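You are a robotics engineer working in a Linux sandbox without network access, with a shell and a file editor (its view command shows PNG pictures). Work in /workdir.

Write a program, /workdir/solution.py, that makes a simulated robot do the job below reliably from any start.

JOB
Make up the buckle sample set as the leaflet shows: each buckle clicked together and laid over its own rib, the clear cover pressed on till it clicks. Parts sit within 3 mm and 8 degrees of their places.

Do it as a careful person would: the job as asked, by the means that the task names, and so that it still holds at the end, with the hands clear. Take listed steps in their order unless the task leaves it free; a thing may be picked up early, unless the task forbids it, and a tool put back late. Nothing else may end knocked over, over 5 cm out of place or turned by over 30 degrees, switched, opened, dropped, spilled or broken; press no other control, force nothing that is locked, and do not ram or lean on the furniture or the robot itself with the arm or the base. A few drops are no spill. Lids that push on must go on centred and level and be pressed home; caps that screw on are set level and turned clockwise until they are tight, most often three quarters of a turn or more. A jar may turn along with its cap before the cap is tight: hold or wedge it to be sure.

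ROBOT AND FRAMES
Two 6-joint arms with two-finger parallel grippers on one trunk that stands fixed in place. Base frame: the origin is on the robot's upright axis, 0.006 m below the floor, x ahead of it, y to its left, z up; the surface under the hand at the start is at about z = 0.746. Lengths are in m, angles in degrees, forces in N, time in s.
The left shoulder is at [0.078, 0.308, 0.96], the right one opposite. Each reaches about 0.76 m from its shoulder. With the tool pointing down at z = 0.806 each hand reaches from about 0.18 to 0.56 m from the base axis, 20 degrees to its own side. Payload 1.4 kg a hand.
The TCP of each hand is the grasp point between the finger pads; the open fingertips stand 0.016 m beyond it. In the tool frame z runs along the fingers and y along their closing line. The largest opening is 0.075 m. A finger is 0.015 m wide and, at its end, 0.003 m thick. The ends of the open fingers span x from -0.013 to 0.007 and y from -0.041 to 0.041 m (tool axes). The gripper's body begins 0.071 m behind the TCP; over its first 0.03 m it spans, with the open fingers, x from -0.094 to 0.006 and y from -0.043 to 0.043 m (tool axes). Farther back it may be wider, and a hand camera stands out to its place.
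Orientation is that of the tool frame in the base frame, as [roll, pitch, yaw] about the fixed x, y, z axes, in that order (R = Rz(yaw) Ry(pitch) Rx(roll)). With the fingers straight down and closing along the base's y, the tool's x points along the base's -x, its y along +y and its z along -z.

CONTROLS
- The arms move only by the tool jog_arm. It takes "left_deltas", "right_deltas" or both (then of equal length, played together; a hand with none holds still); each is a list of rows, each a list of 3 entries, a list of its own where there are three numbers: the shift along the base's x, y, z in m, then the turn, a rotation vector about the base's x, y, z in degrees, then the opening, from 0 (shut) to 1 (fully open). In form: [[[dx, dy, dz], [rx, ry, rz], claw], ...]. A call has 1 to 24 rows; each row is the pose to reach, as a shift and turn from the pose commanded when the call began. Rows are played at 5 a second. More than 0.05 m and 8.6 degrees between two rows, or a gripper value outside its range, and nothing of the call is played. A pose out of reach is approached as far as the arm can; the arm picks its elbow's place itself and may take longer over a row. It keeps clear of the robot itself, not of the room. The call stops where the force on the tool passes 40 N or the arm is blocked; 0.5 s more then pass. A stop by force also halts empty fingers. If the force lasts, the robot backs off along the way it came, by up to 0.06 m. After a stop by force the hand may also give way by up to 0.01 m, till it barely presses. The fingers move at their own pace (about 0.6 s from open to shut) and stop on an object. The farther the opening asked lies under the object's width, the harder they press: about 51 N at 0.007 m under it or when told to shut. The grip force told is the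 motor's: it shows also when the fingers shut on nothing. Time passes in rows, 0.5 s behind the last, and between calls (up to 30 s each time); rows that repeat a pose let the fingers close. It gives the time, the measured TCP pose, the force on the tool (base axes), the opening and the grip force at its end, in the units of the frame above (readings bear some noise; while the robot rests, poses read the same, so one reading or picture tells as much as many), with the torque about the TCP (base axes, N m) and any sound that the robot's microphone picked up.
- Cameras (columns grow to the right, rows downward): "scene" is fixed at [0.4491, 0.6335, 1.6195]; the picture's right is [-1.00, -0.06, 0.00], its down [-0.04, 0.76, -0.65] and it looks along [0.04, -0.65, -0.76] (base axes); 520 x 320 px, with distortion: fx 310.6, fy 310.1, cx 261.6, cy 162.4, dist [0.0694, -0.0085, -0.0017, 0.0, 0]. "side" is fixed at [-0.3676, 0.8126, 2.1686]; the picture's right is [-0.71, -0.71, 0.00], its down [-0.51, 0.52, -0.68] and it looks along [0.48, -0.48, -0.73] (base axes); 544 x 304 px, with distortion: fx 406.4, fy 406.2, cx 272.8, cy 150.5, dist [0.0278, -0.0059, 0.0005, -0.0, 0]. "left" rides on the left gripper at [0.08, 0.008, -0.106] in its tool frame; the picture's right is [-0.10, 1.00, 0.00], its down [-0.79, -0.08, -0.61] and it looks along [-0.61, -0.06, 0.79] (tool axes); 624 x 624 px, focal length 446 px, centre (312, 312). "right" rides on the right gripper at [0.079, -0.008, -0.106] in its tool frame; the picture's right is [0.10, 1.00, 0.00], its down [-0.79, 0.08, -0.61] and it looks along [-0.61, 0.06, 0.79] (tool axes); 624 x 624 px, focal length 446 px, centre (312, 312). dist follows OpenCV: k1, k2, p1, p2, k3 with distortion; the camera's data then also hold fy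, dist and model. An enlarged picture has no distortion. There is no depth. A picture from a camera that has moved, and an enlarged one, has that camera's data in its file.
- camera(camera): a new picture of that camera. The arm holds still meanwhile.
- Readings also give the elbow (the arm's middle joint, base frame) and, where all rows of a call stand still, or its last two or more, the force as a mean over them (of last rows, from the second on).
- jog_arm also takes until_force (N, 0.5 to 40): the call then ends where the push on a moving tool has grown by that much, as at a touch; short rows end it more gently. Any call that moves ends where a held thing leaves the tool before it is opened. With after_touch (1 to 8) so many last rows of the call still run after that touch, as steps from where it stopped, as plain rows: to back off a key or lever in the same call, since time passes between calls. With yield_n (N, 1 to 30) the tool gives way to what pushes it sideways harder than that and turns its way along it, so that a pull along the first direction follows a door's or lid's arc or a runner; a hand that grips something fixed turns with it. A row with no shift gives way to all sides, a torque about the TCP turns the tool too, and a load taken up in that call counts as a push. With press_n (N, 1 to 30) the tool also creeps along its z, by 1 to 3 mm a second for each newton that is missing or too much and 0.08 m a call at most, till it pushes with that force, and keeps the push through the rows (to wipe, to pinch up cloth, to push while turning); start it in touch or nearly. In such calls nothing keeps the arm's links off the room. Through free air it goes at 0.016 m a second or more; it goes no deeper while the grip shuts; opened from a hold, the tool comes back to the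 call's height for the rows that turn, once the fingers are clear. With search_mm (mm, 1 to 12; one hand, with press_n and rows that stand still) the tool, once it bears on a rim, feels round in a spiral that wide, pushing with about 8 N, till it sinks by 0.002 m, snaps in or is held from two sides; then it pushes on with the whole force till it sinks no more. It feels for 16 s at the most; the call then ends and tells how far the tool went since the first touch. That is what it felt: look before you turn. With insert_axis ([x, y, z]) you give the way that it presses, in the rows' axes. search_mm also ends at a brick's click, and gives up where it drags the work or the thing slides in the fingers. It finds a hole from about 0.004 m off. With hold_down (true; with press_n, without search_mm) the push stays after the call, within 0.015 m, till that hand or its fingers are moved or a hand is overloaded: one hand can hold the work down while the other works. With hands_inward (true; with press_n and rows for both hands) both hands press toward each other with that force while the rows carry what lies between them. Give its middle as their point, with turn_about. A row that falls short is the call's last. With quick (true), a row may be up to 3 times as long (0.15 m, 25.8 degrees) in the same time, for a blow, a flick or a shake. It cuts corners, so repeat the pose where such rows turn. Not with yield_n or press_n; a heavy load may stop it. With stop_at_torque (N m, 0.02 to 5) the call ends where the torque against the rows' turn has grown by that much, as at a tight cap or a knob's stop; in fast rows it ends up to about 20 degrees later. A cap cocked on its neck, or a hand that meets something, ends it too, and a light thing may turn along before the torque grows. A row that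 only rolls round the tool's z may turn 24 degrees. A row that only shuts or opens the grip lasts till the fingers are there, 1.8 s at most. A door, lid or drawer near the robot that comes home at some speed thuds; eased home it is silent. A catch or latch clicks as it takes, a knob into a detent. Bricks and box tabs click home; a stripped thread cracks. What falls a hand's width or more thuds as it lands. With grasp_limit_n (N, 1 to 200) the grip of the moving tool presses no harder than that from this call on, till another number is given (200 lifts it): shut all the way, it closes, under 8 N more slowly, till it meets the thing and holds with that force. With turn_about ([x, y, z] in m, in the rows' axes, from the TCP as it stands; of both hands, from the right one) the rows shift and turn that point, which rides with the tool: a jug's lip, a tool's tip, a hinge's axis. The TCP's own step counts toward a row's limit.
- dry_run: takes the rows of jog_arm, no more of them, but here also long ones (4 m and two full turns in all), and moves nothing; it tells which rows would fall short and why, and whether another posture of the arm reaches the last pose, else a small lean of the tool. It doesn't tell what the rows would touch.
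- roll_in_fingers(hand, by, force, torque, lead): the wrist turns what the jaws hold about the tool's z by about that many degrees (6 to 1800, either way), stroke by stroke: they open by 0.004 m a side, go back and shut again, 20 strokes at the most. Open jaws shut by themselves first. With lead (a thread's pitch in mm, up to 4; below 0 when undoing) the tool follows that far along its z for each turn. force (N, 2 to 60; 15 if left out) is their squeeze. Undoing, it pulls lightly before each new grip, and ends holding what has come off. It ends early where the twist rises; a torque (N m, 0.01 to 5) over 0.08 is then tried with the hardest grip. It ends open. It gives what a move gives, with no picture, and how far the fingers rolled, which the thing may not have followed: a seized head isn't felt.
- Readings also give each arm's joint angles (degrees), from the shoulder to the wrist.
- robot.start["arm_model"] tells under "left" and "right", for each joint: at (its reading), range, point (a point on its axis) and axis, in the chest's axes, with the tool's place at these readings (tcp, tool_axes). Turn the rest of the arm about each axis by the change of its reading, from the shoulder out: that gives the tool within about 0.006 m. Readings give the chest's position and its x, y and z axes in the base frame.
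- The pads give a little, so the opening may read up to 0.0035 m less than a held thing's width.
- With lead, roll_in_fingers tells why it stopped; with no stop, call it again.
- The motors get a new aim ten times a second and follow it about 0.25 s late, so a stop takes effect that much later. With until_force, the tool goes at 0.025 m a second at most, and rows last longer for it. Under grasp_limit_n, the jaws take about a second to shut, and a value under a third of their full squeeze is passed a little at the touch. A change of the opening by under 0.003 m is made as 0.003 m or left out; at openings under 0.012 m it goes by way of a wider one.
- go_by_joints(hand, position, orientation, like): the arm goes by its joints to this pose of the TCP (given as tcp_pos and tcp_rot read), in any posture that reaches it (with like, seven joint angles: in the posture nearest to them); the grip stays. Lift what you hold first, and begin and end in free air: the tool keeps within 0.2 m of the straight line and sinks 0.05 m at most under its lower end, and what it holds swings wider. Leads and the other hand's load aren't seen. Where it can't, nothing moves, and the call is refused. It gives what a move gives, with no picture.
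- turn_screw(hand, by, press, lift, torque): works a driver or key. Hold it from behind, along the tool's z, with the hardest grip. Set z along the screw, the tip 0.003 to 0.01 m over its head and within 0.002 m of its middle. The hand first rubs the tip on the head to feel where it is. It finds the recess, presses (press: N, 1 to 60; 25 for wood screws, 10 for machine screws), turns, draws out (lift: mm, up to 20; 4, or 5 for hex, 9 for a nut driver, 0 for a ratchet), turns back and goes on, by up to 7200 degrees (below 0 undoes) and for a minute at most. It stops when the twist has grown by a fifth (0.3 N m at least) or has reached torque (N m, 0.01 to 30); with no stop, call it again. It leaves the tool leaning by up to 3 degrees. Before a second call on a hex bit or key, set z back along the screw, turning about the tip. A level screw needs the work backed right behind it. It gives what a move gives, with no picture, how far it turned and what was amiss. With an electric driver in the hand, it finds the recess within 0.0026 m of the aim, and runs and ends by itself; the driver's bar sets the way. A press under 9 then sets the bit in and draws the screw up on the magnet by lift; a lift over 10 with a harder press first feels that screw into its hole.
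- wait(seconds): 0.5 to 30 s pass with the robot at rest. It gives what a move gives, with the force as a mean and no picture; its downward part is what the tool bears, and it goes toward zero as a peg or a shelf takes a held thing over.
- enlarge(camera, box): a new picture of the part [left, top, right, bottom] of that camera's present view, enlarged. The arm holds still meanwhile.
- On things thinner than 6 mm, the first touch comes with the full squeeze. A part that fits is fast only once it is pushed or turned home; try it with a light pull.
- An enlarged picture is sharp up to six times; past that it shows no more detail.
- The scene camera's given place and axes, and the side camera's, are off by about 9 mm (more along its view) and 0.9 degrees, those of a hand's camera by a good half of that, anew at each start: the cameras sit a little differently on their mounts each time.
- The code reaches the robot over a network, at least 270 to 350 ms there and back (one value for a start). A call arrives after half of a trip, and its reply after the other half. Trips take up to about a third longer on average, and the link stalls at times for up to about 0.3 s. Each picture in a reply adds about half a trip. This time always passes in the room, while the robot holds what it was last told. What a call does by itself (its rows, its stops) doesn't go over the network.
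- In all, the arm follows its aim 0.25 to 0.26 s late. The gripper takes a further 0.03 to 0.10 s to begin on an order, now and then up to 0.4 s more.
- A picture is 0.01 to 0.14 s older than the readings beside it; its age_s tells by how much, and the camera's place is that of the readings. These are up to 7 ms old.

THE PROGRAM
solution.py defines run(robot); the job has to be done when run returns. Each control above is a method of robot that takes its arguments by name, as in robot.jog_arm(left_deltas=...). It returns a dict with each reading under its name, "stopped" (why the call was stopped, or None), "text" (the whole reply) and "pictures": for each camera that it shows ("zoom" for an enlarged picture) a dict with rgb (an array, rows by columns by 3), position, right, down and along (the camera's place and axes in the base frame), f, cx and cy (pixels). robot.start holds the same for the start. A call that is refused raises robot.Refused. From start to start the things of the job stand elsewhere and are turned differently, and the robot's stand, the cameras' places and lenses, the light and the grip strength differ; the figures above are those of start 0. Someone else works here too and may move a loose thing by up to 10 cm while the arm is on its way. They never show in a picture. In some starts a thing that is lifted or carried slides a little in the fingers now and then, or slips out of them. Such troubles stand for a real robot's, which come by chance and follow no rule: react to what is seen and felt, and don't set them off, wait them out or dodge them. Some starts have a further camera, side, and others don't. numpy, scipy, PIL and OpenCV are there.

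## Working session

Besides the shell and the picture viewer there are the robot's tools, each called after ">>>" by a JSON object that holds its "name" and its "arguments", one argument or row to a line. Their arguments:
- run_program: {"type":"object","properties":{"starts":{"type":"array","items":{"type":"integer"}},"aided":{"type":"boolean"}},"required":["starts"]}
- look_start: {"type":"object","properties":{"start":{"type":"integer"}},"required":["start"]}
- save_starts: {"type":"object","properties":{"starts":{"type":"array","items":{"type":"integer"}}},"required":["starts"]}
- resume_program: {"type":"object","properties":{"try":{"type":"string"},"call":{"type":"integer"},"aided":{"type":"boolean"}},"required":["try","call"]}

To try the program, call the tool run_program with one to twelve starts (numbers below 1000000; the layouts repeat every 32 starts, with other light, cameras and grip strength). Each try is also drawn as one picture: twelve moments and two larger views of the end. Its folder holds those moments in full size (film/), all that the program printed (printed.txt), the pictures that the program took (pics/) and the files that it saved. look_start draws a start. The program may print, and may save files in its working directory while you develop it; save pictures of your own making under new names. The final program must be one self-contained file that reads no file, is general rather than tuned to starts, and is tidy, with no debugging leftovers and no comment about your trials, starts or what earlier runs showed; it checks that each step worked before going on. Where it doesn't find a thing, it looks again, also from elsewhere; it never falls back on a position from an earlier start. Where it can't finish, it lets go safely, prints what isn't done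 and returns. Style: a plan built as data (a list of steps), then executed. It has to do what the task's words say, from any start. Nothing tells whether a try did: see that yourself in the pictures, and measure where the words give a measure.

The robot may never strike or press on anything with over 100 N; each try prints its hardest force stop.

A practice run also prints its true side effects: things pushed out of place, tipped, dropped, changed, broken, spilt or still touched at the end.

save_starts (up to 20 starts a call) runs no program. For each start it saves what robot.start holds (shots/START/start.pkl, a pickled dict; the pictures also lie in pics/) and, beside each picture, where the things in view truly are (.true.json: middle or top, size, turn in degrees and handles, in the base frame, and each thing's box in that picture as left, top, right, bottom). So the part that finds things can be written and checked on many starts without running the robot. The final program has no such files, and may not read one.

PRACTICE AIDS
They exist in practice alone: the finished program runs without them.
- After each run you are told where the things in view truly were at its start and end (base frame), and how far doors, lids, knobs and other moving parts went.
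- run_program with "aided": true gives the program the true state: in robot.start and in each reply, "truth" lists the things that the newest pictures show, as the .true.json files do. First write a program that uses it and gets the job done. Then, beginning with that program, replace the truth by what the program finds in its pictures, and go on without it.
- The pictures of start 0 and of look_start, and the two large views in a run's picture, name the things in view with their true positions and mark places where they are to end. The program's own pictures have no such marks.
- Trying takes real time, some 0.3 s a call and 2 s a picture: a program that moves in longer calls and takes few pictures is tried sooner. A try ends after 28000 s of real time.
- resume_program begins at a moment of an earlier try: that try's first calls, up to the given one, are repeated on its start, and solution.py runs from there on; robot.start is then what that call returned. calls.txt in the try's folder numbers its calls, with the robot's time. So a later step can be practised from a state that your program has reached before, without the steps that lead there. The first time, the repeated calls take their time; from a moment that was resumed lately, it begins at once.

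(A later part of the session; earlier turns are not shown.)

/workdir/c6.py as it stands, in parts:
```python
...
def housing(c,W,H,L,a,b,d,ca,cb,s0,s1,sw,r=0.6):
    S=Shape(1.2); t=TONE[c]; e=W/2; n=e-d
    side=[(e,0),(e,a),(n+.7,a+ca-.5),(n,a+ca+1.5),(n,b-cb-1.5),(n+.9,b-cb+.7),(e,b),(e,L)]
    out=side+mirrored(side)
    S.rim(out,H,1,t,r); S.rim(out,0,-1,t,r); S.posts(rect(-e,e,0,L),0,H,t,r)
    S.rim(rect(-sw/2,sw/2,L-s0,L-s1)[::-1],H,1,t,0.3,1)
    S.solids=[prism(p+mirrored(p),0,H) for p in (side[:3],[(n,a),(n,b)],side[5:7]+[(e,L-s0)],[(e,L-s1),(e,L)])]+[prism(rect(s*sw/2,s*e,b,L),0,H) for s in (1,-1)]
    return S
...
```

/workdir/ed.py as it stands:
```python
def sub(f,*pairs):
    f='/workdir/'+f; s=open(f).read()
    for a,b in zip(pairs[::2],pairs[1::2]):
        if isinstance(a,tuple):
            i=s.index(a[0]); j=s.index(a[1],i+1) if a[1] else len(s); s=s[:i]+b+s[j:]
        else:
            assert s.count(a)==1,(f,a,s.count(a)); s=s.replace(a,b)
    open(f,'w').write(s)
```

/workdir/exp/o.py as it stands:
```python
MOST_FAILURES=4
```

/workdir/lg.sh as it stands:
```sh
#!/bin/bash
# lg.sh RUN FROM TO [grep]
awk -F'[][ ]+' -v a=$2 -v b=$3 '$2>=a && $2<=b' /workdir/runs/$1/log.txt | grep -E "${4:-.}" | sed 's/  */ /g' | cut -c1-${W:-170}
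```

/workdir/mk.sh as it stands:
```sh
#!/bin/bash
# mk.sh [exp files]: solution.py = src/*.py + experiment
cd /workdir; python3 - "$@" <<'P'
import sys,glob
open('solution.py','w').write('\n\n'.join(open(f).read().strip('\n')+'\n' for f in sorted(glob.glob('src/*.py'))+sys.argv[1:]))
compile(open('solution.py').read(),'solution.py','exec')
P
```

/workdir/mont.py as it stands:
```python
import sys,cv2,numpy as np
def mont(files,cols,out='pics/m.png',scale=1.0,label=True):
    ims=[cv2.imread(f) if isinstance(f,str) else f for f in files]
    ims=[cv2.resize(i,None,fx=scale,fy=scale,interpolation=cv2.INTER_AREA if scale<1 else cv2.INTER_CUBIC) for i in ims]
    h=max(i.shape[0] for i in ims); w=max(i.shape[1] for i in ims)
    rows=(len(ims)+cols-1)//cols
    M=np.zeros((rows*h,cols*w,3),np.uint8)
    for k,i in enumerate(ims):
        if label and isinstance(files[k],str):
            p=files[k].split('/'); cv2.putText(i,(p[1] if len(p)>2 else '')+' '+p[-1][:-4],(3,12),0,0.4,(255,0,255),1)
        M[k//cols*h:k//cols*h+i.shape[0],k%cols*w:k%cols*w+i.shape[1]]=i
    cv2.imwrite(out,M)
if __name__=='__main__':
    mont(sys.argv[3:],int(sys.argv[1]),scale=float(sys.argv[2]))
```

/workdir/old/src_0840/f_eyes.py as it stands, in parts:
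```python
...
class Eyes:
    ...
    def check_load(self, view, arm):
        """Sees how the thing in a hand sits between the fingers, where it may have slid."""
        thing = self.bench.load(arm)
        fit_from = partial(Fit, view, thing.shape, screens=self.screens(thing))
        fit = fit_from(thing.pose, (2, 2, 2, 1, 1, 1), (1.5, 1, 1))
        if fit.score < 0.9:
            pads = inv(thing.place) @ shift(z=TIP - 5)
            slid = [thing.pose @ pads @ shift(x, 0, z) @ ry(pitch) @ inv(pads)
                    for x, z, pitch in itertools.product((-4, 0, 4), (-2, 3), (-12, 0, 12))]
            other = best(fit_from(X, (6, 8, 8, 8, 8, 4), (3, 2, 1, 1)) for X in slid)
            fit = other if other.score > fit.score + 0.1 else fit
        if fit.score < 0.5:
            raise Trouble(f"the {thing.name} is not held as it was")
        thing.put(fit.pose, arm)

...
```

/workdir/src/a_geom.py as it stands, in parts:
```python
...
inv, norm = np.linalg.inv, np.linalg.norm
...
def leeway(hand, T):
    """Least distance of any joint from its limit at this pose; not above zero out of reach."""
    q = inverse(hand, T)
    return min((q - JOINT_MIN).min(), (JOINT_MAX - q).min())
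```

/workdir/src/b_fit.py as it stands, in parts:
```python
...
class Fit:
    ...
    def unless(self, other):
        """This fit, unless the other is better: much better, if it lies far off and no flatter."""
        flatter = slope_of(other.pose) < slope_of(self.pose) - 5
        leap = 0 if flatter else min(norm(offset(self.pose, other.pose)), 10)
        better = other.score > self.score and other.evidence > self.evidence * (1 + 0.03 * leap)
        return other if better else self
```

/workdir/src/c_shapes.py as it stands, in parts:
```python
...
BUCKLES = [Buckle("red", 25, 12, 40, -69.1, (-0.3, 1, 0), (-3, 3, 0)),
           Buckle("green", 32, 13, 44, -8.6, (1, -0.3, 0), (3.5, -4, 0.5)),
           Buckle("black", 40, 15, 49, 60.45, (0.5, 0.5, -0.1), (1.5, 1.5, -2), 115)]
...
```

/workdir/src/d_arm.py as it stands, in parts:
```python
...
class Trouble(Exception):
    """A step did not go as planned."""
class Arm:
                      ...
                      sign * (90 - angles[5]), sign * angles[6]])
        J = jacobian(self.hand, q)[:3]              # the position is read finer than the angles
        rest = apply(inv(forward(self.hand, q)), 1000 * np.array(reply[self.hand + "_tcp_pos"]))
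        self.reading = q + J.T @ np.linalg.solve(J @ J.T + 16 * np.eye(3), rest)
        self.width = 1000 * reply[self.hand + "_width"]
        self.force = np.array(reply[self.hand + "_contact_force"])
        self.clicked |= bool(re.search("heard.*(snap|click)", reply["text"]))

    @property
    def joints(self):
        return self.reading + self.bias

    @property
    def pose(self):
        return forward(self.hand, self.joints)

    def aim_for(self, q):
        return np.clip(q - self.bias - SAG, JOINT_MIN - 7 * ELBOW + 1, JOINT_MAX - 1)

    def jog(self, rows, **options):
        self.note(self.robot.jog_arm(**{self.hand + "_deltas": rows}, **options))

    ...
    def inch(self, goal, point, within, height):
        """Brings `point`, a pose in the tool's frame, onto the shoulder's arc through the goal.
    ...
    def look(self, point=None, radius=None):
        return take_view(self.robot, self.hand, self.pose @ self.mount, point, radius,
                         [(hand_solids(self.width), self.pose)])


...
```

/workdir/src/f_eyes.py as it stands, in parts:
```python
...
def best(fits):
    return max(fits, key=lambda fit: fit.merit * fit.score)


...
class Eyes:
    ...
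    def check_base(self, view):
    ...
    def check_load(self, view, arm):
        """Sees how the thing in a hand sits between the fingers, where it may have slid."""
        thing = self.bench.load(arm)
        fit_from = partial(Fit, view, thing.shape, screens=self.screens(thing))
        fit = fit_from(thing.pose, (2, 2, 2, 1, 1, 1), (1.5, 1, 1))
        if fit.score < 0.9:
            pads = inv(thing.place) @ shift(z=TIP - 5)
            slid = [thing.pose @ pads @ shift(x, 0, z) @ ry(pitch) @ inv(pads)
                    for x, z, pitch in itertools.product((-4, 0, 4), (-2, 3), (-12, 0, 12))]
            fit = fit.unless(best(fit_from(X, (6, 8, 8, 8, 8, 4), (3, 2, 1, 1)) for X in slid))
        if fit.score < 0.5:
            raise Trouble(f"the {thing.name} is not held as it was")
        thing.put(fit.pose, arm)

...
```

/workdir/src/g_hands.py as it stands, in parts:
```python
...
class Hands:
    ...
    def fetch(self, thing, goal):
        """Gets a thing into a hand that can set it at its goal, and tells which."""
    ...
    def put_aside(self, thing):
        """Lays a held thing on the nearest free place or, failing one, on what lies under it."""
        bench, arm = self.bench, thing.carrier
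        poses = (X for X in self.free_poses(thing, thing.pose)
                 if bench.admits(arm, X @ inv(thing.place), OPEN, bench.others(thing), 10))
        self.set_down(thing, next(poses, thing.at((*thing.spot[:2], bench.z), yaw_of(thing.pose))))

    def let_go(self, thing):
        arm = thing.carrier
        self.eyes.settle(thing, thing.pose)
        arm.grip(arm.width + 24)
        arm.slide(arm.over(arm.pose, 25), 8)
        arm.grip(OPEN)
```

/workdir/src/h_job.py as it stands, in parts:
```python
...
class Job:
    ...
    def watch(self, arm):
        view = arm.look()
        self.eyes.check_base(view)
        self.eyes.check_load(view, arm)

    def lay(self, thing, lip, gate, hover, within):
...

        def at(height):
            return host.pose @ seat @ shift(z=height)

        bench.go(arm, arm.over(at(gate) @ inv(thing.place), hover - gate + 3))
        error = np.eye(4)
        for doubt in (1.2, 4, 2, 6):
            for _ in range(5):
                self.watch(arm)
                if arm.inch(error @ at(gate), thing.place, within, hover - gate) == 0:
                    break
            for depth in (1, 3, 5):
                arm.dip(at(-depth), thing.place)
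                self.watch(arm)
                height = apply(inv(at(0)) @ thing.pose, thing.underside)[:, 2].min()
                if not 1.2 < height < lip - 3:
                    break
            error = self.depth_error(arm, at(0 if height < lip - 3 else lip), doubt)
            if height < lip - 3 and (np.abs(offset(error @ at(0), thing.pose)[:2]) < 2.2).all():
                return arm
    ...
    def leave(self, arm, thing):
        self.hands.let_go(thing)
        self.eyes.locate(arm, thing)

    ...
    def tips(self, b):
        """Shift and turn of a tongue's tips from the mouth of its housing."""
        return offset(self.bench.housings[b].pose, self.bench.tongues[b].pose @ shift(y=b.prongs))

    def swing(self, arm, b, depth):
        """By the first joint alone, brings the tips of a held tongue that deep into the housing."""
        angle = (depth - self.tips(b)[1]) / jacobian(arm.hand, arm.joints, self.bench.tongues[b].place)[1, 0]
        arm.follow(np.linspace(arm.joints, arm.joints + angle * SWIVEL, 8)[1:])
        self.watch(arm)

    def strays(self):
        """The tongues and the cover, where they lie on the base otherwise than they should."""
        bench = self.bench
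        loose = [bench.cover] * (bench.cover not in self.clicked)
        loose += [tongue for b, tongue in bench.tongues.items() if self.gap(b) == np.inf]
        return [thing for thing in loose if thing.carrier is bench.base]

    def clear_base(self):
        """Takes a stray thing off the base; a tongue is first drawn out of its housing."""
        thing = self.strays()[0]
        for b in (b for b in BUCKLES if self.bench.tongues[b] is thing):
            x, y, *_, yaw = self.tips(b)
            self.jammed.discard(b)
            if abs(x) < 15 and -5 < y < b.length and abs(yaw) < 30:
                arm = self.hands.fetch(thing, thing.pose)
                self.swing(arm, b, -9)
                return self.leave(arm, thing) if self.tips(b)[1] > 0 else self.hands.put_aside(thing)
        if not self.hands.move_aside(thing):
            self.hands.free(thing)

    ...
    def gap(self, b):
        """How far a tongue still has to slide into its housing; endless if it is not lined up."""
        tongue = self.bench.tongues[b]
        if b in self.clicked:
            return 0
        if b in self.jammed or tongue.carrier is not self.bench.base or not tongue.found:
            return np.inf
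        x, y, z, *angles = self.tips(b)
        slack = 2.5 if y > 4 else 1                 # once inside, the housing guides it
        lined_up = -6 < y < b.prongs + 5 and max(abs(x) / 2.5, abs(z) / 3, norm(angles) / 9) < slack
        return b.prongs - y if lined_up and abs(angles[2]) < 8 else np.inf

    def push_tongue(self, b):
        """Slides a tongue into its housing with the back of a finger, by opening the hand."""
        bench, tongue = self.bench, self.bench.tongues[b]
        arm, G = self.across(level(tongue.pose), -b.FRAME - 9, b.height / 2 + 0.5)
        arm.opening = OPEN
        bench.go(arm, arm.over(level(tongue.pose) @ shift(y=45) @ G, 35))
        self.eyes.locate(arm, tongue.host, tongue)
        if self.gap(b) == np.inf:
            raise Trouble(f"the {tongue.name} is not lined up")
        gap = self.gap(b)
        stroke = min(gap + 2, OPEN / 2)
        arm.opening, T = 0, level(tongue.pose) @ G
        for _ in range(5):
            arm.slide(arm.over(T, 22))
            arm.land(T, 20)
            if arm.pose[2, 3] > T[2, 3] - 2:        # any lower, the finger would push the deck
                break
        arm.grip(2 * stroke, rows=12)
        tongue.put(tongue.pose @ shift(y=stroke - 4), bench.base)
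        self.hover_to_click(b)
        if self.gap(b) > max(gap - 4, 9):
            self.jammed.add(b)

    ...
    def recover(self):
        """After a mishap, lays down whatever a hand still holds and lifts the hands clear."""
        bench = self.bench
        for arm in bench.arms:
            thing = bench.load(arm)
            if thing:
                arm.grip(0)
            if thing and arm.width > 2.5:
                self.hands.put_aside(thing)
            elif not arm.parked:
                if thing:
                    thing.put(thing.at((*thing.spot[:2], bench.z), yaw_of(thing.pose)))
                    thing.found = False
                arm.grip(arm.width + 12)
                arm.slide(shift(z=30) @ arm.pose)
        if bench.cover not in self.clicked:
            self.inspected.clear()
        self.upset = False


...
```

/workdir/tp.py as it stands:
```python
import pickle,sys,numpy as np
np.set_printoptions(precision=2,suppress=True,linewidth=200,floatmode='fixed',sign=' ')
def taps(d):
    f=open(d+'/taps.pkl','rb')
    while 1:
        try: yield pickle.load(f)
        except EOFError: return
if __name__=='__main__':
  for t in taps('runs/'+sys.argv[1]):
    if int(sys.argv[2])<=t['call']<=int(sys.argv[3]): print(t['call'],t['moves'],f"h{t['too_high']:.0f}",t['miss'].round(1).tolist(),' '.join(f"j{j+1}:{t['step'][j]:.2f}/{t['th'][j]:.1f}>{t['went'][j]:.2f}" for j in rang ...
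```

View /workdir/pics/m.png

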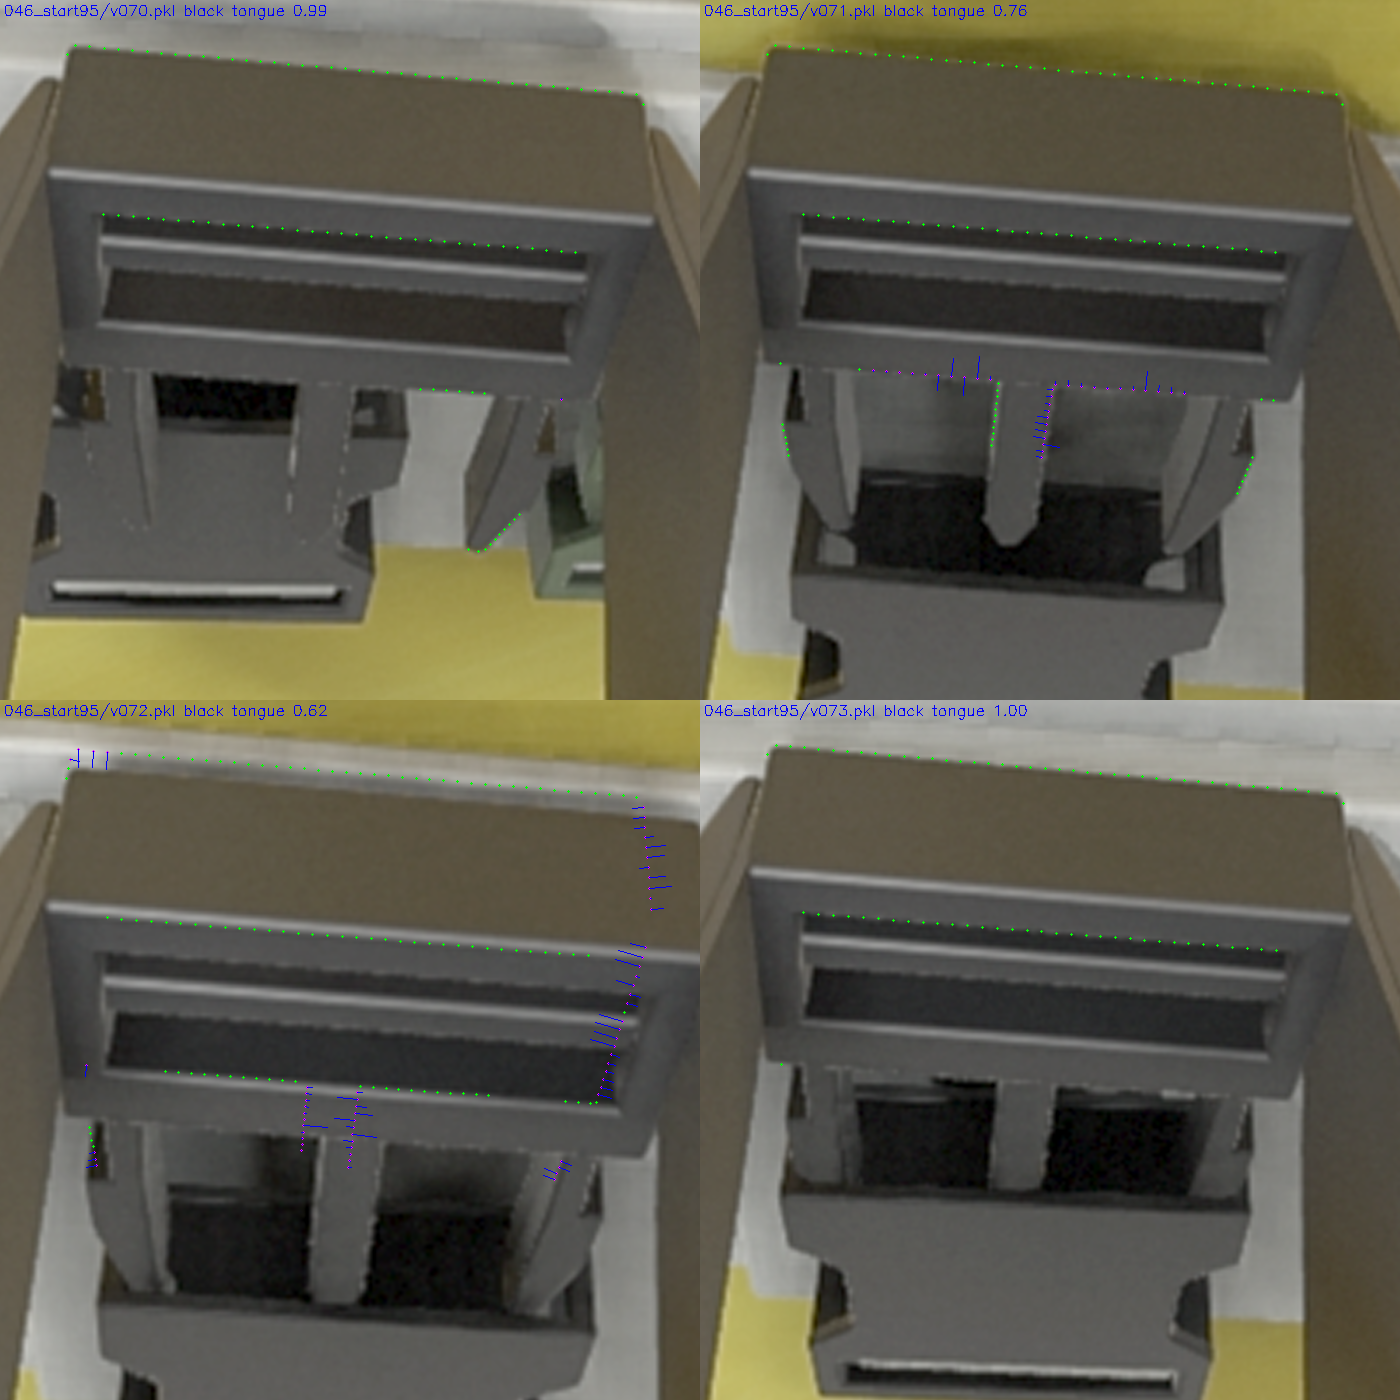

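```bash
cd /workdir && cat > /tmp/e.py <<'E'
from ed import sub
sub('src/f_eyes.py','''            fit = fit.unless(best(fit_from(X, (6, 8, 8, 8, 8, 4), (3, 2, 1, 1)) for X in slid))
        if fit.score < 0.5:
''','''            other = best(fit_from(X, (6, 8, 8, 8, 8, 4), (3, 2, 1, 1)) for X in slid)
            fit = other if fit.score < 0.5 else fit.unless(other)
        if fit.score < 0.5 or arm.is_empty:
''')
sub('src/d_arm.py','''    def aim_for(self, q):''','''    @property
    def is_empty(self):
        """Whether the fingers have shut on nothing."""
        return self.width < 2.5

    def aim_for(self, q):''')
sub('src/h_job.py','''                self.watch(arm)
                if arm.inch(''','''                self.watch(arm)
                if leeway(arm.hand, at(0) @ inv(thing.place)) < 1:
                    raise Trouble(f"the {thing.name} has to be taken anew to reach its seat")
                if arm.inch(''',
'''SWIVEL, 8)[1:])
        self.watch(arm)
''','''SWIVEL, 8)[1:])
        self.eyes.check_base(arm.look())

    def entered(self, thing):
        """The buckle, if any, whose tongue this is, with its tips at or in the housing."""
        for b in (b for b in BUCKLES if self.bench.tongues[b] is thing):
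            x, y, z, *_, yaw = self.tips(b)
            if abs(x) < 15 and -5 < y < b.length and z < 10 and abs(yaw) < 30:
                return b
''',
('        for b in (b for b in BUCKLES if self.bench.tongues[b] is thing):\n            x, y, *_, yaw','        if not self.hands.move_aside'),
'''        b = self.entered(thing)
        self.jammed.discard(thing)
        if b:
            arm = self.hands.fetch(thing, thing.pose)
            self.swing(arm, b, -9)
            return self.leave(arm, thing) if self.tips(b)[1] > 0 else self.hands.put_aside(thing)
''',
'if b in self.jammed or','if tongue in self.jammed or',
'self.jammed.add(b)','self.jammed.add(tongue)',
('            if thing and arm.width > 2.5:','            elif not arm.parked'),'''            if thing and self.entered(thing):       # lifting it would lift the housing too
                self.hands.let_go(thing)
            elif thing and not arm.is_empty:
                self.hands.put_aside(thing)
''')
E
PYTHONPATH=. python3 /tmp/e.py; sed -n '/def swing/,/def lay_tongue/p;/def recover/,/^Step/p' src/h_job.py
```

```text
    def swing(self, arm, b, depth):
        """By the first joint alone, brings the tips of a held tongue that deep into the housing."""
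        angle = (depth - self.tips(b)[1]) / jacobian(arm.hand, arm.joints, self.bench.tongues[b].place)[1, 0]
        arm.follow(np.linspace(arm.joints, arm.joints + angle * SWIVEL, 8)[1:])
        self.eyes.check_base(arm.look())

    def entered(self, thing):
        """The buckle, if any, whose tongue this is, with its tips at or in the housing."""
        for b in (b for b in BUCKLES if self.bench.tongues[b] is thing):
            x, y, z, *_, yaw = self.tips(b)
            if abs(x) < 15 and -5 < y < b.length and z < 10 and abs(yaw) < 30:
                return b

    def strays(self):
        """The tongues and the cover, where they lie on the base otherwise than they should."""
        bench = self.bench
        loose = [bench.cover] * (bench.cover not in self.clicked)
        loose += [tongue for b, tongue in bench.tongues.items() if self.gap(b) == np.inf]
        return [thing for thing in loose if thing.carrier is bench.base]

    def clear_base(self):
        """Takes a stray thing off the base; a tongue is first drawn out of its housing."""
        thing = self.strays()[0]
        b = self.entered(thing)
        self.jammed.discard(thing)
        if b:
            arm = self.hands.fetch(thing, thing.pose)
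            self.swing(arm, b, -9)
            return self.leave(arm, thing) if self.tips(b)[1] > 0 else self.hands.put_aside(thing)
        if not self.hands.move_aside(thing):
            self.hands.free(thing)

    def lay_tongue(self, b):
    def recover(self):
        """After a mishap, lays down whatever a hand still holds and lifts the hands clear."""
        bench = self.bench
        for arm in bench.arms:
            thing = bench.load(arm)
            if thing:
                arm.grip(0)
            if thing and self.entered(thing):       # lifting it would lift the housing too
                self.hands.let_go(thing)
            elif thing and not arm.is_empty:
                self.hands.put_aside(thing)
            elif not arm.parked:
                if thing:
                    thing.put(thing.at((*thing.spot[:2], bench.z), yaw_of(thing.pose)))
                    thing.found = False
                arm.grip(arm.width + 12)
                arm.slide(shift(z=30) @ arm.pose)
        if bench.cover not in self.clicked:
            self.inspected.clear()
        self.upset = False


Step = namedtuple("Step", "title action is_done")
```

```bash
cd /workdir && sed -i 's/b.length and z < 10 and/b.length and z < 7 and/' src/h_job.py && ./mk.sh && python3 lint.py | grep -v foreign; ./mk.sh exp/o.py exp/trace.py
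```

```text
ARITY 777 re.search('heard.*(snap|click)', reply['text'])
unbound {'trouble'}
unused ['run']
long [1152, 1842, 1851]
```

>>> {"name": "run_program", "arguments": {
  "starts": [90,91,95,97,98,99,100,101,102,103,104,105]
}}

```text
start 90: the program ran to its end; ended at 860 s after 343 calls; force stops 0; side effects: none; picture: runs/047_start90/film.png
truly, at the start (base frame, m): grey sample base middle [0.449, -0.086, 0.759], turned -3.0 degrees; red buckle housing middle [0.497, 0.156, 0.752], turned -50.0 degrees; green buckle housing middle [0.602, 0.078, 0.753], turned -102.0 degrees; black buckle housing middle [0.479, 0.323, 0.754], turned -111.0 degrees; red buckle tongue middle [0.378, -0.206, 0.752], turned -118.0 degrees; green buckle tongue middle [0.584, -0.245, 0.753], turned -70.0 degrees; black buckle tongue middle [0.469, -0.435, 0.754], turned -80.0 degrees; clear sample cover middle [0.633, -0.067, 0.77], turned -89.0 degrees
truly, at the end (base frame, m): grey sample base middle [0.384, -0.018, 0.759], turned -144.0 degrees; red buckle housing middle [0.449, 0.009, 0.764], turned -144.0 degrees; green buckle housing middle [0.401, -0.028, 0.765], turned -145.0 degrees; black buckle housing middle [0.347, -0.07, 0.766], turned -145.0 degrees; red buckle tongue middle [0.436, 0.026, 0.764], turned -144.0 degrees; green buckle tongue middle [0.389, -0.01, 0.765], turned -145.0 degrees; black buckle tongue middle [0.335, -0.053, 0.766], turned -145.0 degrees; clear sample cover middle [0.384, -0.018, 0.774], turned -144.0 degrees
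[191] click the red buckle shut: the red buckle did not click
[204] click the red buckle shut: the right hand has come down on something
[343] The set is made up.

start 91: the program ran to its end; ended at 826 s after 332 calls; force stops 0; side effects: none; picture: runs/047_start91/film.png
truly, at the start (base frame, m): grey sample base middle [0.396, -0.122, 0.746], turned -157.0 degrees; red buckle housing middle [0.438, 0.065, 0.739], turned -70.0 degrees; green buckle housing middle [0.428, 0.164, 0.74], turned -63.0 degrees; black buckle housing middle [0.639, 0.272, 0.741], turned -49.0 degrees; red buckle tongue middle [0.523, -0.363, 0.739], turned -86.0 degrees; green buckle tongue middle [0.638, -0.197, 0.74], turned -58.0 degrees; black buckle tongue middle [0.496, -0.483, 0.741], turned -84.0 degrees; clear sample cover middle [0.697, -0.375, 0.757], turned -92.0 degrees
truly, at the end (base frame, m): grey sample base middle [0.378, -0.014, 0.746], turned -131.0 degrees; red buckle housing middle [0.435, 0.028, 0.751], turned -131.0 degrees; green buckle housing middle [0.397, -0.019, 0.752], turned -130.0 degrees; black buckle housing middle [0.354, -0.073, 0.753], turned -130.0 degrees; red buckle tongue middle [0.419, 0.042, 0.751], turned -131.0 degrees; green buckle tongue middle [0.381, -0.006, 0.752], turned -130.0 degrees; black buckle tongue middle [0.338, -0.059, 0.753], turned -130.0 degrees; clear sample cover middle [0.378, -0.014, 0.761], turned -131.0 degrees
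[332] The set is made up.

start 95: the program ran to its end; ended at 738 s after 280 calls; force stops 0; side effects: none; picture: runs/047_start95/film.png
truly, at the start (base frame, m): grey sample base middle [0.432, -0.038, 0.744], turned 127.0 degrees; red buckle housing middle [0.584, 0.097, 0.737], turned -92.0 degrees; green buckle housing middle [0.501, 0.174, 0.738], turned -95.0 degrees; black buckle housing middle [0.446, 0.292, 0.739], turned -46.0 degrees; red buckle tongue middle [0.48, -0.198, 0.737], turned -112.0 degrees; green buckle tongue middle [0.39, -0.243, 0.738], turned -72.0 degrees; black buckle tongue middle [0.578, -0.425, 0.739], turned -46.0 degrees; clear sample cover middle [0.641, -0.055, 0.755], turned -92.0 degrees
truly, at the end (base frame, m): grey sample base middle [0.381, -0.006, 0.744], turned -130.0 degrees; red buckle housing middle [0.438, 0.036, 0.749], turned -131.0 degrees; green buckle housing middle [0.401, -0.011, 0.75], turned -131.0 degrees; black buckle housing middle [0.358, -0.065, 0.751], turned -130.0 degrees; red buckle tongue middle [0.422, 0.05, 0.749], turned -131.0 degrees; green buckle tongue middle [0.384, 0.003, 0.75], turned -131.0 degrees; black buckle tongue middle [0.341, -0.051, 0.751], turned -130.0 degrees; clear sample cover middle [0.381, -0.006, 0.759], turned -130.0 degrees
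[280] The set is made up.

start 97: the program ran to its end; ended at 676 s after 271 calls; force stops 0; side effects: none; picture: runs/047_start97/film.png
truly, at the start (base frame, m): grey sample base middle [0.371, -0.071, 0.746], turned 74.0 degrees; red buckle housing middle [0.461, 0.117, 0.74], turned -81.0 degrees; green buckle housing middle [0.534, 0.211, 0.74], turned -134.0 degrees; black buckle housing middle [0.651, 0.284, 0.741], turned -57.0 degrees; red buckle tongue middle [0.508, -0.347, 0.74], turned -112.0 degrees; green buckle tongue middle [0.429, -0.237, 0.74], turned -110.0 degrees; black buckle tongue middle [0.431, -0.329, 0.741], turned -92.0 degrees; clear sample cover middle [0.626, -0.175, 0.757], turned -87.0 degrees
truly, at the end (base frame, m): grey sample base middle [0.369, -0.02, 0.746], turned -138.0 degrees; red buckle housing middle [0.431, 0.014, 0.752], turned -138.0 degrees; green buckle housing middle [0.387, -0.027, 0.752], turned -138.0 degrees; black buckle housing middle [0.337, -0.076, 0.753], turned -138.0 degrees; red buckle tongue middle [0.416, 0.03, 0.752], turned -138.0 degrees; green buckle tongue middle [0.373, -0.011, 0.752], turned -138.0 degrees; black buckle tongue middle [0.323, -0.06, 0.753], turned -138.0 degrees; clear sample cover middle [0.369, -0.02, 0.761], turned -138.0 degrees
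[271] The set is made up.

start 98: the program ran to its end; ended at 821 s after 327 calls; force stops 0; side effects: none; picture: runs/047_start98/film.png
truly, at the start (base frame, m): grey sample base middle [0.422, -0.094, 0.747], turned 40.0 degrees; red buckle housing middle [0.607, 0.045, 0.74], turned -87.0 degrees; green buckle housing middle [0.417, 0.175, 0.741], turned -121.0 degrees; black buckle housing middle [0.554, 0.298, 0.742], turned -108.0 degrees; red buckle tongue middle [0.489, -0.397, 0.74], turned -102.0 degrees; green buckle tongue middle [0.474, -0.287, 0.741], turned -67.0 degrees; black buckle tongue middle [0.693, -0.358, 0.742], turned -109.0 degrees; clear sample cover middle [0.66, -0.149, 0.758], turned -86.0 degrees
truly, at the end (base frame, m): grey sample base middle [0.384, -0.01, 0.747], turned -135.0 degrees; red buckle housing middle [0.443, 0.028, 0.752], turned -134.0 degrees; green buckle housing middle [0.403, -0.017, 0.753], turned -135.0 degrees; black buckle housing middle [0.356, -0.067, 0.754], turned -135.0 degrees; red buckle tongue middle [0.428, 0.042, 0.752], turned -134.0 degrees; green buckle tongue middle [0.388, -0.002, 0.753], turned -135.0 degrees; black buckle tongue middle [0.34, -0.052, 0.754], turned -135.0 degrees; clear sample cover middle [0.384, -0.01, 0.762], turned 45.0 degrees
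[274] press the cover on: stopped in row 15 (right hand): the held thing left the tool; the commanded pose is now the measured one
[327] The set is made up.

start 99: the program ran to its end; ended at 790 s after 309 calls; force stops 0; side effects: none; picture: runs/047_start99/film.png
truly, at the start (base frame, m): grey sample base middle [0.377, -0.016, 0.754], turned -72.0 degrees; red buckle housing middle [0.519, 0.075, 0.747], turned -77.0 degrees; green buckle housing middle [0.459, 0.184, 0.748], turned -124.0 degrees; black buckle housing middle [0.668, 0.236, 0.749], turned -76.0 degrees; red buckle tongue middle [0.454, -0.382, 0.747], turned -84.0 degrees; green buckle tongue middle [0.401, -0.271, 0.748], turned -98.0 degrees; black buckle tongue middle [0.654, -0.427, 0.749], turned -98.0 degrees; clear sample cover middle [0.66, 0.012, 0.765], turned -100.0 degrees
truly, at the end (base frame, m): grey sample base middle [0.385, 0.005, 0.754], turned -131.0 degrees; red buckle housing middle [0.442, 0.046, 0.759], turned -131.0 degrees; green buckle housing middle [0.404, 0.0, 0.76], turned -131.0 degrees; black buckle housing middle [0.361, -0.054, 0.761], turned -131.0 degrees; red buckle tongue middle [0.426, 0.06, 0.759], turned -131.0 degrees; green buckle tongue middle [0.388, 0.014, 0.76], turned -131.0 degrees; black buckle tongue middle [0.344, -0.041, 0.761], turned -131.0 degrees; clear sample cover middle [0.385, 0.005, 0.769], turned -131.0 degrees
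[309] The set is made up.

start 100: the program ran to its end; ended at 780 s after 307 calls; force stops 0; side effects: none; picture: runs/047_start100/film.png
truly, at the start (base frame, m): grey sample base middle [0.392, -0.038, 0.744], turned -61.0 degrees; red buckle housing middle [0.452, 0.118, 0.737], turned -84.0 degrees; green buckle housing middle [0.472, 0.201, 0.738], turned -126.0 degrees; black buckle housing middle [0.604, 0.3, 0.739], turned -58.0 degrees; red buckle tongue middle [0.504, -0.35, 0.737], turned -120.0 degrees; green buckle tongue middle [0.588, -0.155, 0.738], turned -75.0 degrees; black buckle tongue middle [0.562, -0.428, 0.739], turned -82.0 degrees; clear sample cover middle [0.625, 0.11, 0.755], turned 84.0 degrees
truly, at the end (base frame, m): grey sample base middle [0.393, -0.011, 0.744], turned -136.0 degrees; red buckle housing middle [0.453, 0.026, 0.749], turned -135.0 degrees; green buckle housing middle [0.411, -0.018, 0.75], turned -135.0 degrees; black buckle housing middle [0.363, -0.068, 0.751], turned -136.0 degrees; red buckle tongue middle [0.438, 0.041, 0.749], turned -135.0 degrees; green buckle tongue middle [0.396, -0.003, 0.75], turned -135.0 degrees; black buckle tongue middle [0.348, -0.052, 0.751], turned -136.0 degrees; clear sample cover middle [0.393, -0.011, 0.759], turned 44.0 degrees
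[307] The set is made up.

start 101: the program ran to its end; ended at 797 s after 326 calls; force stops 0; side effects: none; picture: runs/047_start101/film.png
truly, at the start (base frame, m): grey sample base middle [0.388, -0.073, 0.755], turned -112.0 degrees; red buckle housing middle [0.483, 0.143, 0.748], turned -57.0 degrees; green buckle housing middle [0.611, 0.084, 0.749], turned -111.0 degrees; black buckle housing middle [0.64, 0.188, 0.75], turned -87.0 degrees; red buckle tongue middle [0.456, -0.349, 0.748], turned -93.0 degrees; green buckle tongue middle [0.491, -0.258, 0.749], turned -101.0 degrees; black buckle tongue middle [0.419, -0.422, 0.75], turned -88.0 degrees; clear sample cover middle [0.588, -0.088, 0.766], turned -81.0 degrees
truly, at the end (base frame, m): grey sample base middle [0.379, -0.018, 0.755], turned -140.0 degrees; red buckle housing middle [0.442, 0.014, 0.761], turned -140.0 degrees; green buckle housing middle [0.397, -0.026, 0.761], turned -140.0 degrees; black buckle housing middle [0.346, -0.073, 0.762], turned -140.0 degrees; red buckle tongue middle [0.428, 0.03, 0.761], turned -140.0 degrees; green buckle tongue middle [0.384, -0.01, 0.761], turned -140.0 degrees; black buckle tongue middle [0.332, -0.056, 0.762], turned -140.0 degrees; clear sample cover middle [0.379, -0.018, 0.77], turned 40.0 degrees
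[326] The set is made up.

start 102: the program ran to its end; ended at 890 s after 347 calls; force stops 0; side effects: none; picture: runs/047_start102/film.png
truly, at the start (base frame, m): grey sample base middle [0.554, -0.072, 0.756], turned -173.0 degrees; red buckle housing middle [0.43, 0.06, 0.749], turned -90.0 degrees; green buckle housing middle [0.514, 0.188, 0.75], turned -100.0 degrees; black buckle housing middle [0.7, 0.302, 0.751], turned -97.0 degrees; red buckle tongue middle [0.496, -0.276, 0.749], turned -99.0 degrees; green buckle tongue middle [0.464, -0.199, 0.75], turned -85.0 degrees; black buckle tongue middle [0.716, -0.414, 0.751], turned -38.0 degrees; clear sample cover middle [0.686, 0.126, 0.767], turned -88.0 degrees
truly, at the end (base frame, m): grey sample base middle [0.386, -0.019, 0.756], turned -139.0 degrees; red buckle housing middle [0.449, 0.015, 0.761], turned -139.0 degrees; green buckle housing middle [0.405, -0.027, 0.762], turned -139.0 degrees; black buckle housing middle [0.354, -0.073, 0.763], turned -139.0 degrees; red buckle tongue middle [0.435, 0.031, 0.761], turned -139.0 degrees; green buckle tongue middle [0.391, -0.01, 0.762], turned -139.0 degrees; black buckle tongue middle [0.34, -0.057, 0.763], turned -139.0 degrees; clear sample cover middle [0.386, -0.019, 0.771], turned 41.0 degrees
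[347] The set is made up.

start 103: the program ran to its end; ended at 773 s after 289 calls; force stops 0; side effects: none; picture: runs/047_start103/film.png
truly, at the start (base frame, m): grey sample base middle [0.345, -0.142, 0.748], turned 79.0 degrees; red buckle housing middle [0.54, 0.1, 0.742], turned -67.0 degrees; green buckle housing middle [0.568, 0.039, 0.742], turned -93.0 degrees; black buckle housing middle [0.407, 0.224, 0.743], turned -106.0 degrees; red buckle tongue middle [0.467, -0.322, 0.742], turned -130.0 degrees; green buckle tongue middle [0.61, -0.242, 0.742], turned -118.0 degrees; black buckle tongue middle [0.561, -0.341, 0.743], turned -62.0 degrees; clear sample cover middle [0.546, -0.105, 0.759], turned -168.0 degrees
truly, at the end (base frame, m): grey sample base middle [0.377, -0.018, 0.748], turned -133.0 degrees; red buckle housing middle [0.436, 0.021, 0.754], turned -133.0 degrees; green buckle housing middle [0.396, -0.024, 0.754], turned -133.0 degrees; black buckle housing middle [0.35, -0.076, 0.755], turned -133.0 degrees; red buckle tongue middle [0.42, 0.035, 0.754], turned -133.0 degrees; green buckle tongue middle [0.381, -0.01, 0.754], turned -133.0 degrees; black buckle tongue middle [0.334, -0.061, 0.755], turned -133.0 degrees; clear sample cover middle [0.377, -0.018, 0.763], turned -133.0 degrees
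[289] The set is made up.

start 104: the program ran to its end; ended at 842 s after 329 calls; force stops 0; side effects: none; picture: runs/047_start104/film.png
truly, at the start (base frame, m): grey sample base middle [0.44, -0.09, 0.757], turned -16.0 degrees; red buckle housing middle [0.504, 0.087, 0.751], turned -106.0 degrees; green buckle housing middle [0.524, 0.157, 0.751], turned -130.0 degrees; black buckle housing middle [0.659, 0.091, 0.752], turned -89.0 degrees; red buckle tongue middle [0.354, -0.359, 0.751], turned -135.0 degrees; green buckle tongue middle [0.403, -0.25, 0.751], turned -103.0 degrees; black buckle tongue middle [0.594, -0.397, 0.752], turned -44.0 degrees; clear sample cover middle [0.626, -0.23, 0.768], turned 86.0 degrees
truly, at the end (base frame, m): grey sample base middle [0.363, -0.018, 0.757], turned -136.0 degrees; red buckle housing middle [0.424, 0.019, 0.763], turned -136.0 degrees; green buckle housing middle [0.382, -0.024, 0.763], turned -136.0 degrees; black buckle housing middle [0.334, -0.075, 0.764], turned -136.0 degrees; red buckle tongue middle [0.409, 0.035, 0.763], turned -136.0 degrees; green buckle tongue middle [0.368, -0.009, 0.763], turned -136.0 degrees; black buckle tongue middle [0.319, -0.06, 0.764], turned -136.0 degrees; clear sample cover middle [0.363, -0.018, 0.773], turned 44.0 degrees
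[329] The set is made up.

start 105: the program ran to its end; ended at 744 s after 295 calls; force stops 0; side effects: none; picture: runs/047_start105/film.png
truly, at the start (base frame, m): grey sample base middle [0.446, 0.019, 0.755], turned 95.0 degrees; red buckle housing middle [0.592, 0.156, 0.749], turned -79.0 degrees; green buckle housing middle [0.363, 0.197, 0.749], turned -101.0 degrees; black buckle housing middle [0.622, 0.367, 0.75], turned -111.0 degrees; red buckle tongue middle [0.421, -0.24, 0.749], turned -58.0 degrees; green buckle tongue middle [0.415, -0.142, 0.749], turned -88.0 degrees; black buckle tongue middle [0.629, -0.386, 0.75], turned -70.0 degrees; clear sample cover middle [0.63, -0.062, 0.766], turned -90.0 degrees
truly, at the end (base frame, m): grey sample base middle [0.373, -0.008, 0.755], turned -136.0 degrees; red buckle housing middle [0.434, 0.029, 0.761], turned -136.0 degrees; green buckle housing middle [0.393, -0.014, 0.761], turned -136.0 degrees; black buckle housing middle [0.344, -0.064, 0.762], turned -136.0 degrees; red buckle tongue middle [0.419, 0.044, 0.761], turned -136.0 degrees; green buckle tongue middle [0.378, 0.001, 0.761], turned -136.0 degrees; black buckle tongue middle [0.329, -0.049, 0.762], turned -136.0 degrees; clear sample cover middle [0.373, -0.008, 0.771], turned -136.0 degrees
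[295] The set is made up.
```

```bash
cd /workdir; ./lg.sh 047_start90 180 225 | cut -c1-200; python3 tp.py 047_start90 186 215; python3 mont.py 4 .75 $(./lg.sh 047_start90 184 215 locate | grep -o 'v[0-9]\{3\}' | sed 's#^#runs/047_start90/#;s#$#.jpg#')
```

```text
[182 440] locate r v059 base:0.90/161 red housing:1.00/88 red tongue:0.95/123 seat[ 0.16 26. 0.23 0.5 0. 0.03]
[182 440] STEP click the red buckle shut cpu 47
[184 444] locate r v060 base:1.00/187 red housing:1.00/92 red tongue:0.97/118 seat[ 0.13 26.04 0.22 0.5 -0. 0.01]
[188 455] land [-1.53 1.16 3.9 ] [ 0.63 -0.11 -0.18] F [ 0.9 0.6 -0.2]
[189 457] grip 0.0
[191 462] !! click the red buckle shut: the red buckle did not click
[191 462] STEP let go safely cpu 48
[193 466] STEP check the housings cpu 48
[195 471] locate r v061 base:0.76/268 red housing:1.00/79 green housing:0.98/128 black housing:0.97/87 seat[ 0.47 0.35 -0. -0. 0. 0.77]
[195 471] inspect seat[ 0.04 0.66 -0. -0. -0. -0.22] seat[-0.39 0.65 0. -0. -0. -0.24] seat[ 0.47 0.35 -0. -0. 0. 0.77]
[195 471] STEP click the red buckle shut cpu 50
[197 479] locate r v062 base:1.00/196 red housing:0.99/91 red tongue:0.97/119 seat[ 0.01 26. 0.22 0.5 -0. 0.14]
[204 498] land [-2.51 -1.64 7.07] [ 1.02 1.27 -0.34] F [-1.2 -2. 1.1]
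[204 498] !! click the red buckle shut: the right hand has come down on something
[204 498] STEP let go safely cpu 52
[206 503] STEP check the housings cpu 52
[208 508] locate r v063 base:0.87/559 red housing:1.00/79 green housing:0.93/123 black housing:0.97/94 seat[ 0.33 0.06 -0. -0. 0. 0.58]
[208 508] inspect seat[ 0.04 0.64 -0. -0. -0. -0.26] seat[-0.44 0.51 0. -0. -0. -0.34] seat[ 0.33 0.06 -0. -0. 0. 0.58]
[208 508] STEP click the red buckle shut cpu 53
[210 515] locate r v064 base:1.00/194 red housing:0.98/91 red tongue:0.97/119 seat[ 0.08 25.96 0.22 0.5 -0. 0.13]
[215 529] land [-0.69 2.51 3.92] [ 0.56 0.81 -0.46] F [ 0.4 -1. 0.8]
[216 530] < jog_arm ['heard: snap']
[216 530] grip 45.7
[218 535] STEP line up the green tongue cpu 54
[218 535] choose green tongue ('right', 'yaw', 90, 'x', 0, 'tilt', 12, 65.0, None)
[220 540] locate r v065 green tongue:0.98/228 [ 582.8 -254.9 -2.1 -70.9 0.1]
[223 548] land [-1.7 1.74 -0.1 ] [-0.21 0.74 0.21] F [ 0.9 0.6 -0.4]
[224 550] grip 40.0
[225 550] take width 40.0 41
186 0 h6 [2.4, -1.7, -0.0, 0.1, -0.0, -0.2] j5:-0.91/1.9>-0.49 j6:0.00/1.9>0.10
199 0 h6 [3.0, -0.7, 0.0, 0.2, -0.4, -0.2] j4:-0.43/1.9>0.33 j5:-0.78/2.0>-0.61
200 1 h7 [3.2, 0.9, 0.0, 0.9, -0.2, -0.2] j3:0.00/1.6>-1.04 j4:-0.69/2.1>0.46 j5:-0.37/2.0>-0.40
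212 0 h5 [2.2, -1.9, 0.0, 0.2, -0.3, -0.3] j3:0.00/1.6>-0.49 j4:0.00/2.4>0.42 j5:-0.90/1.9>-0.58
```

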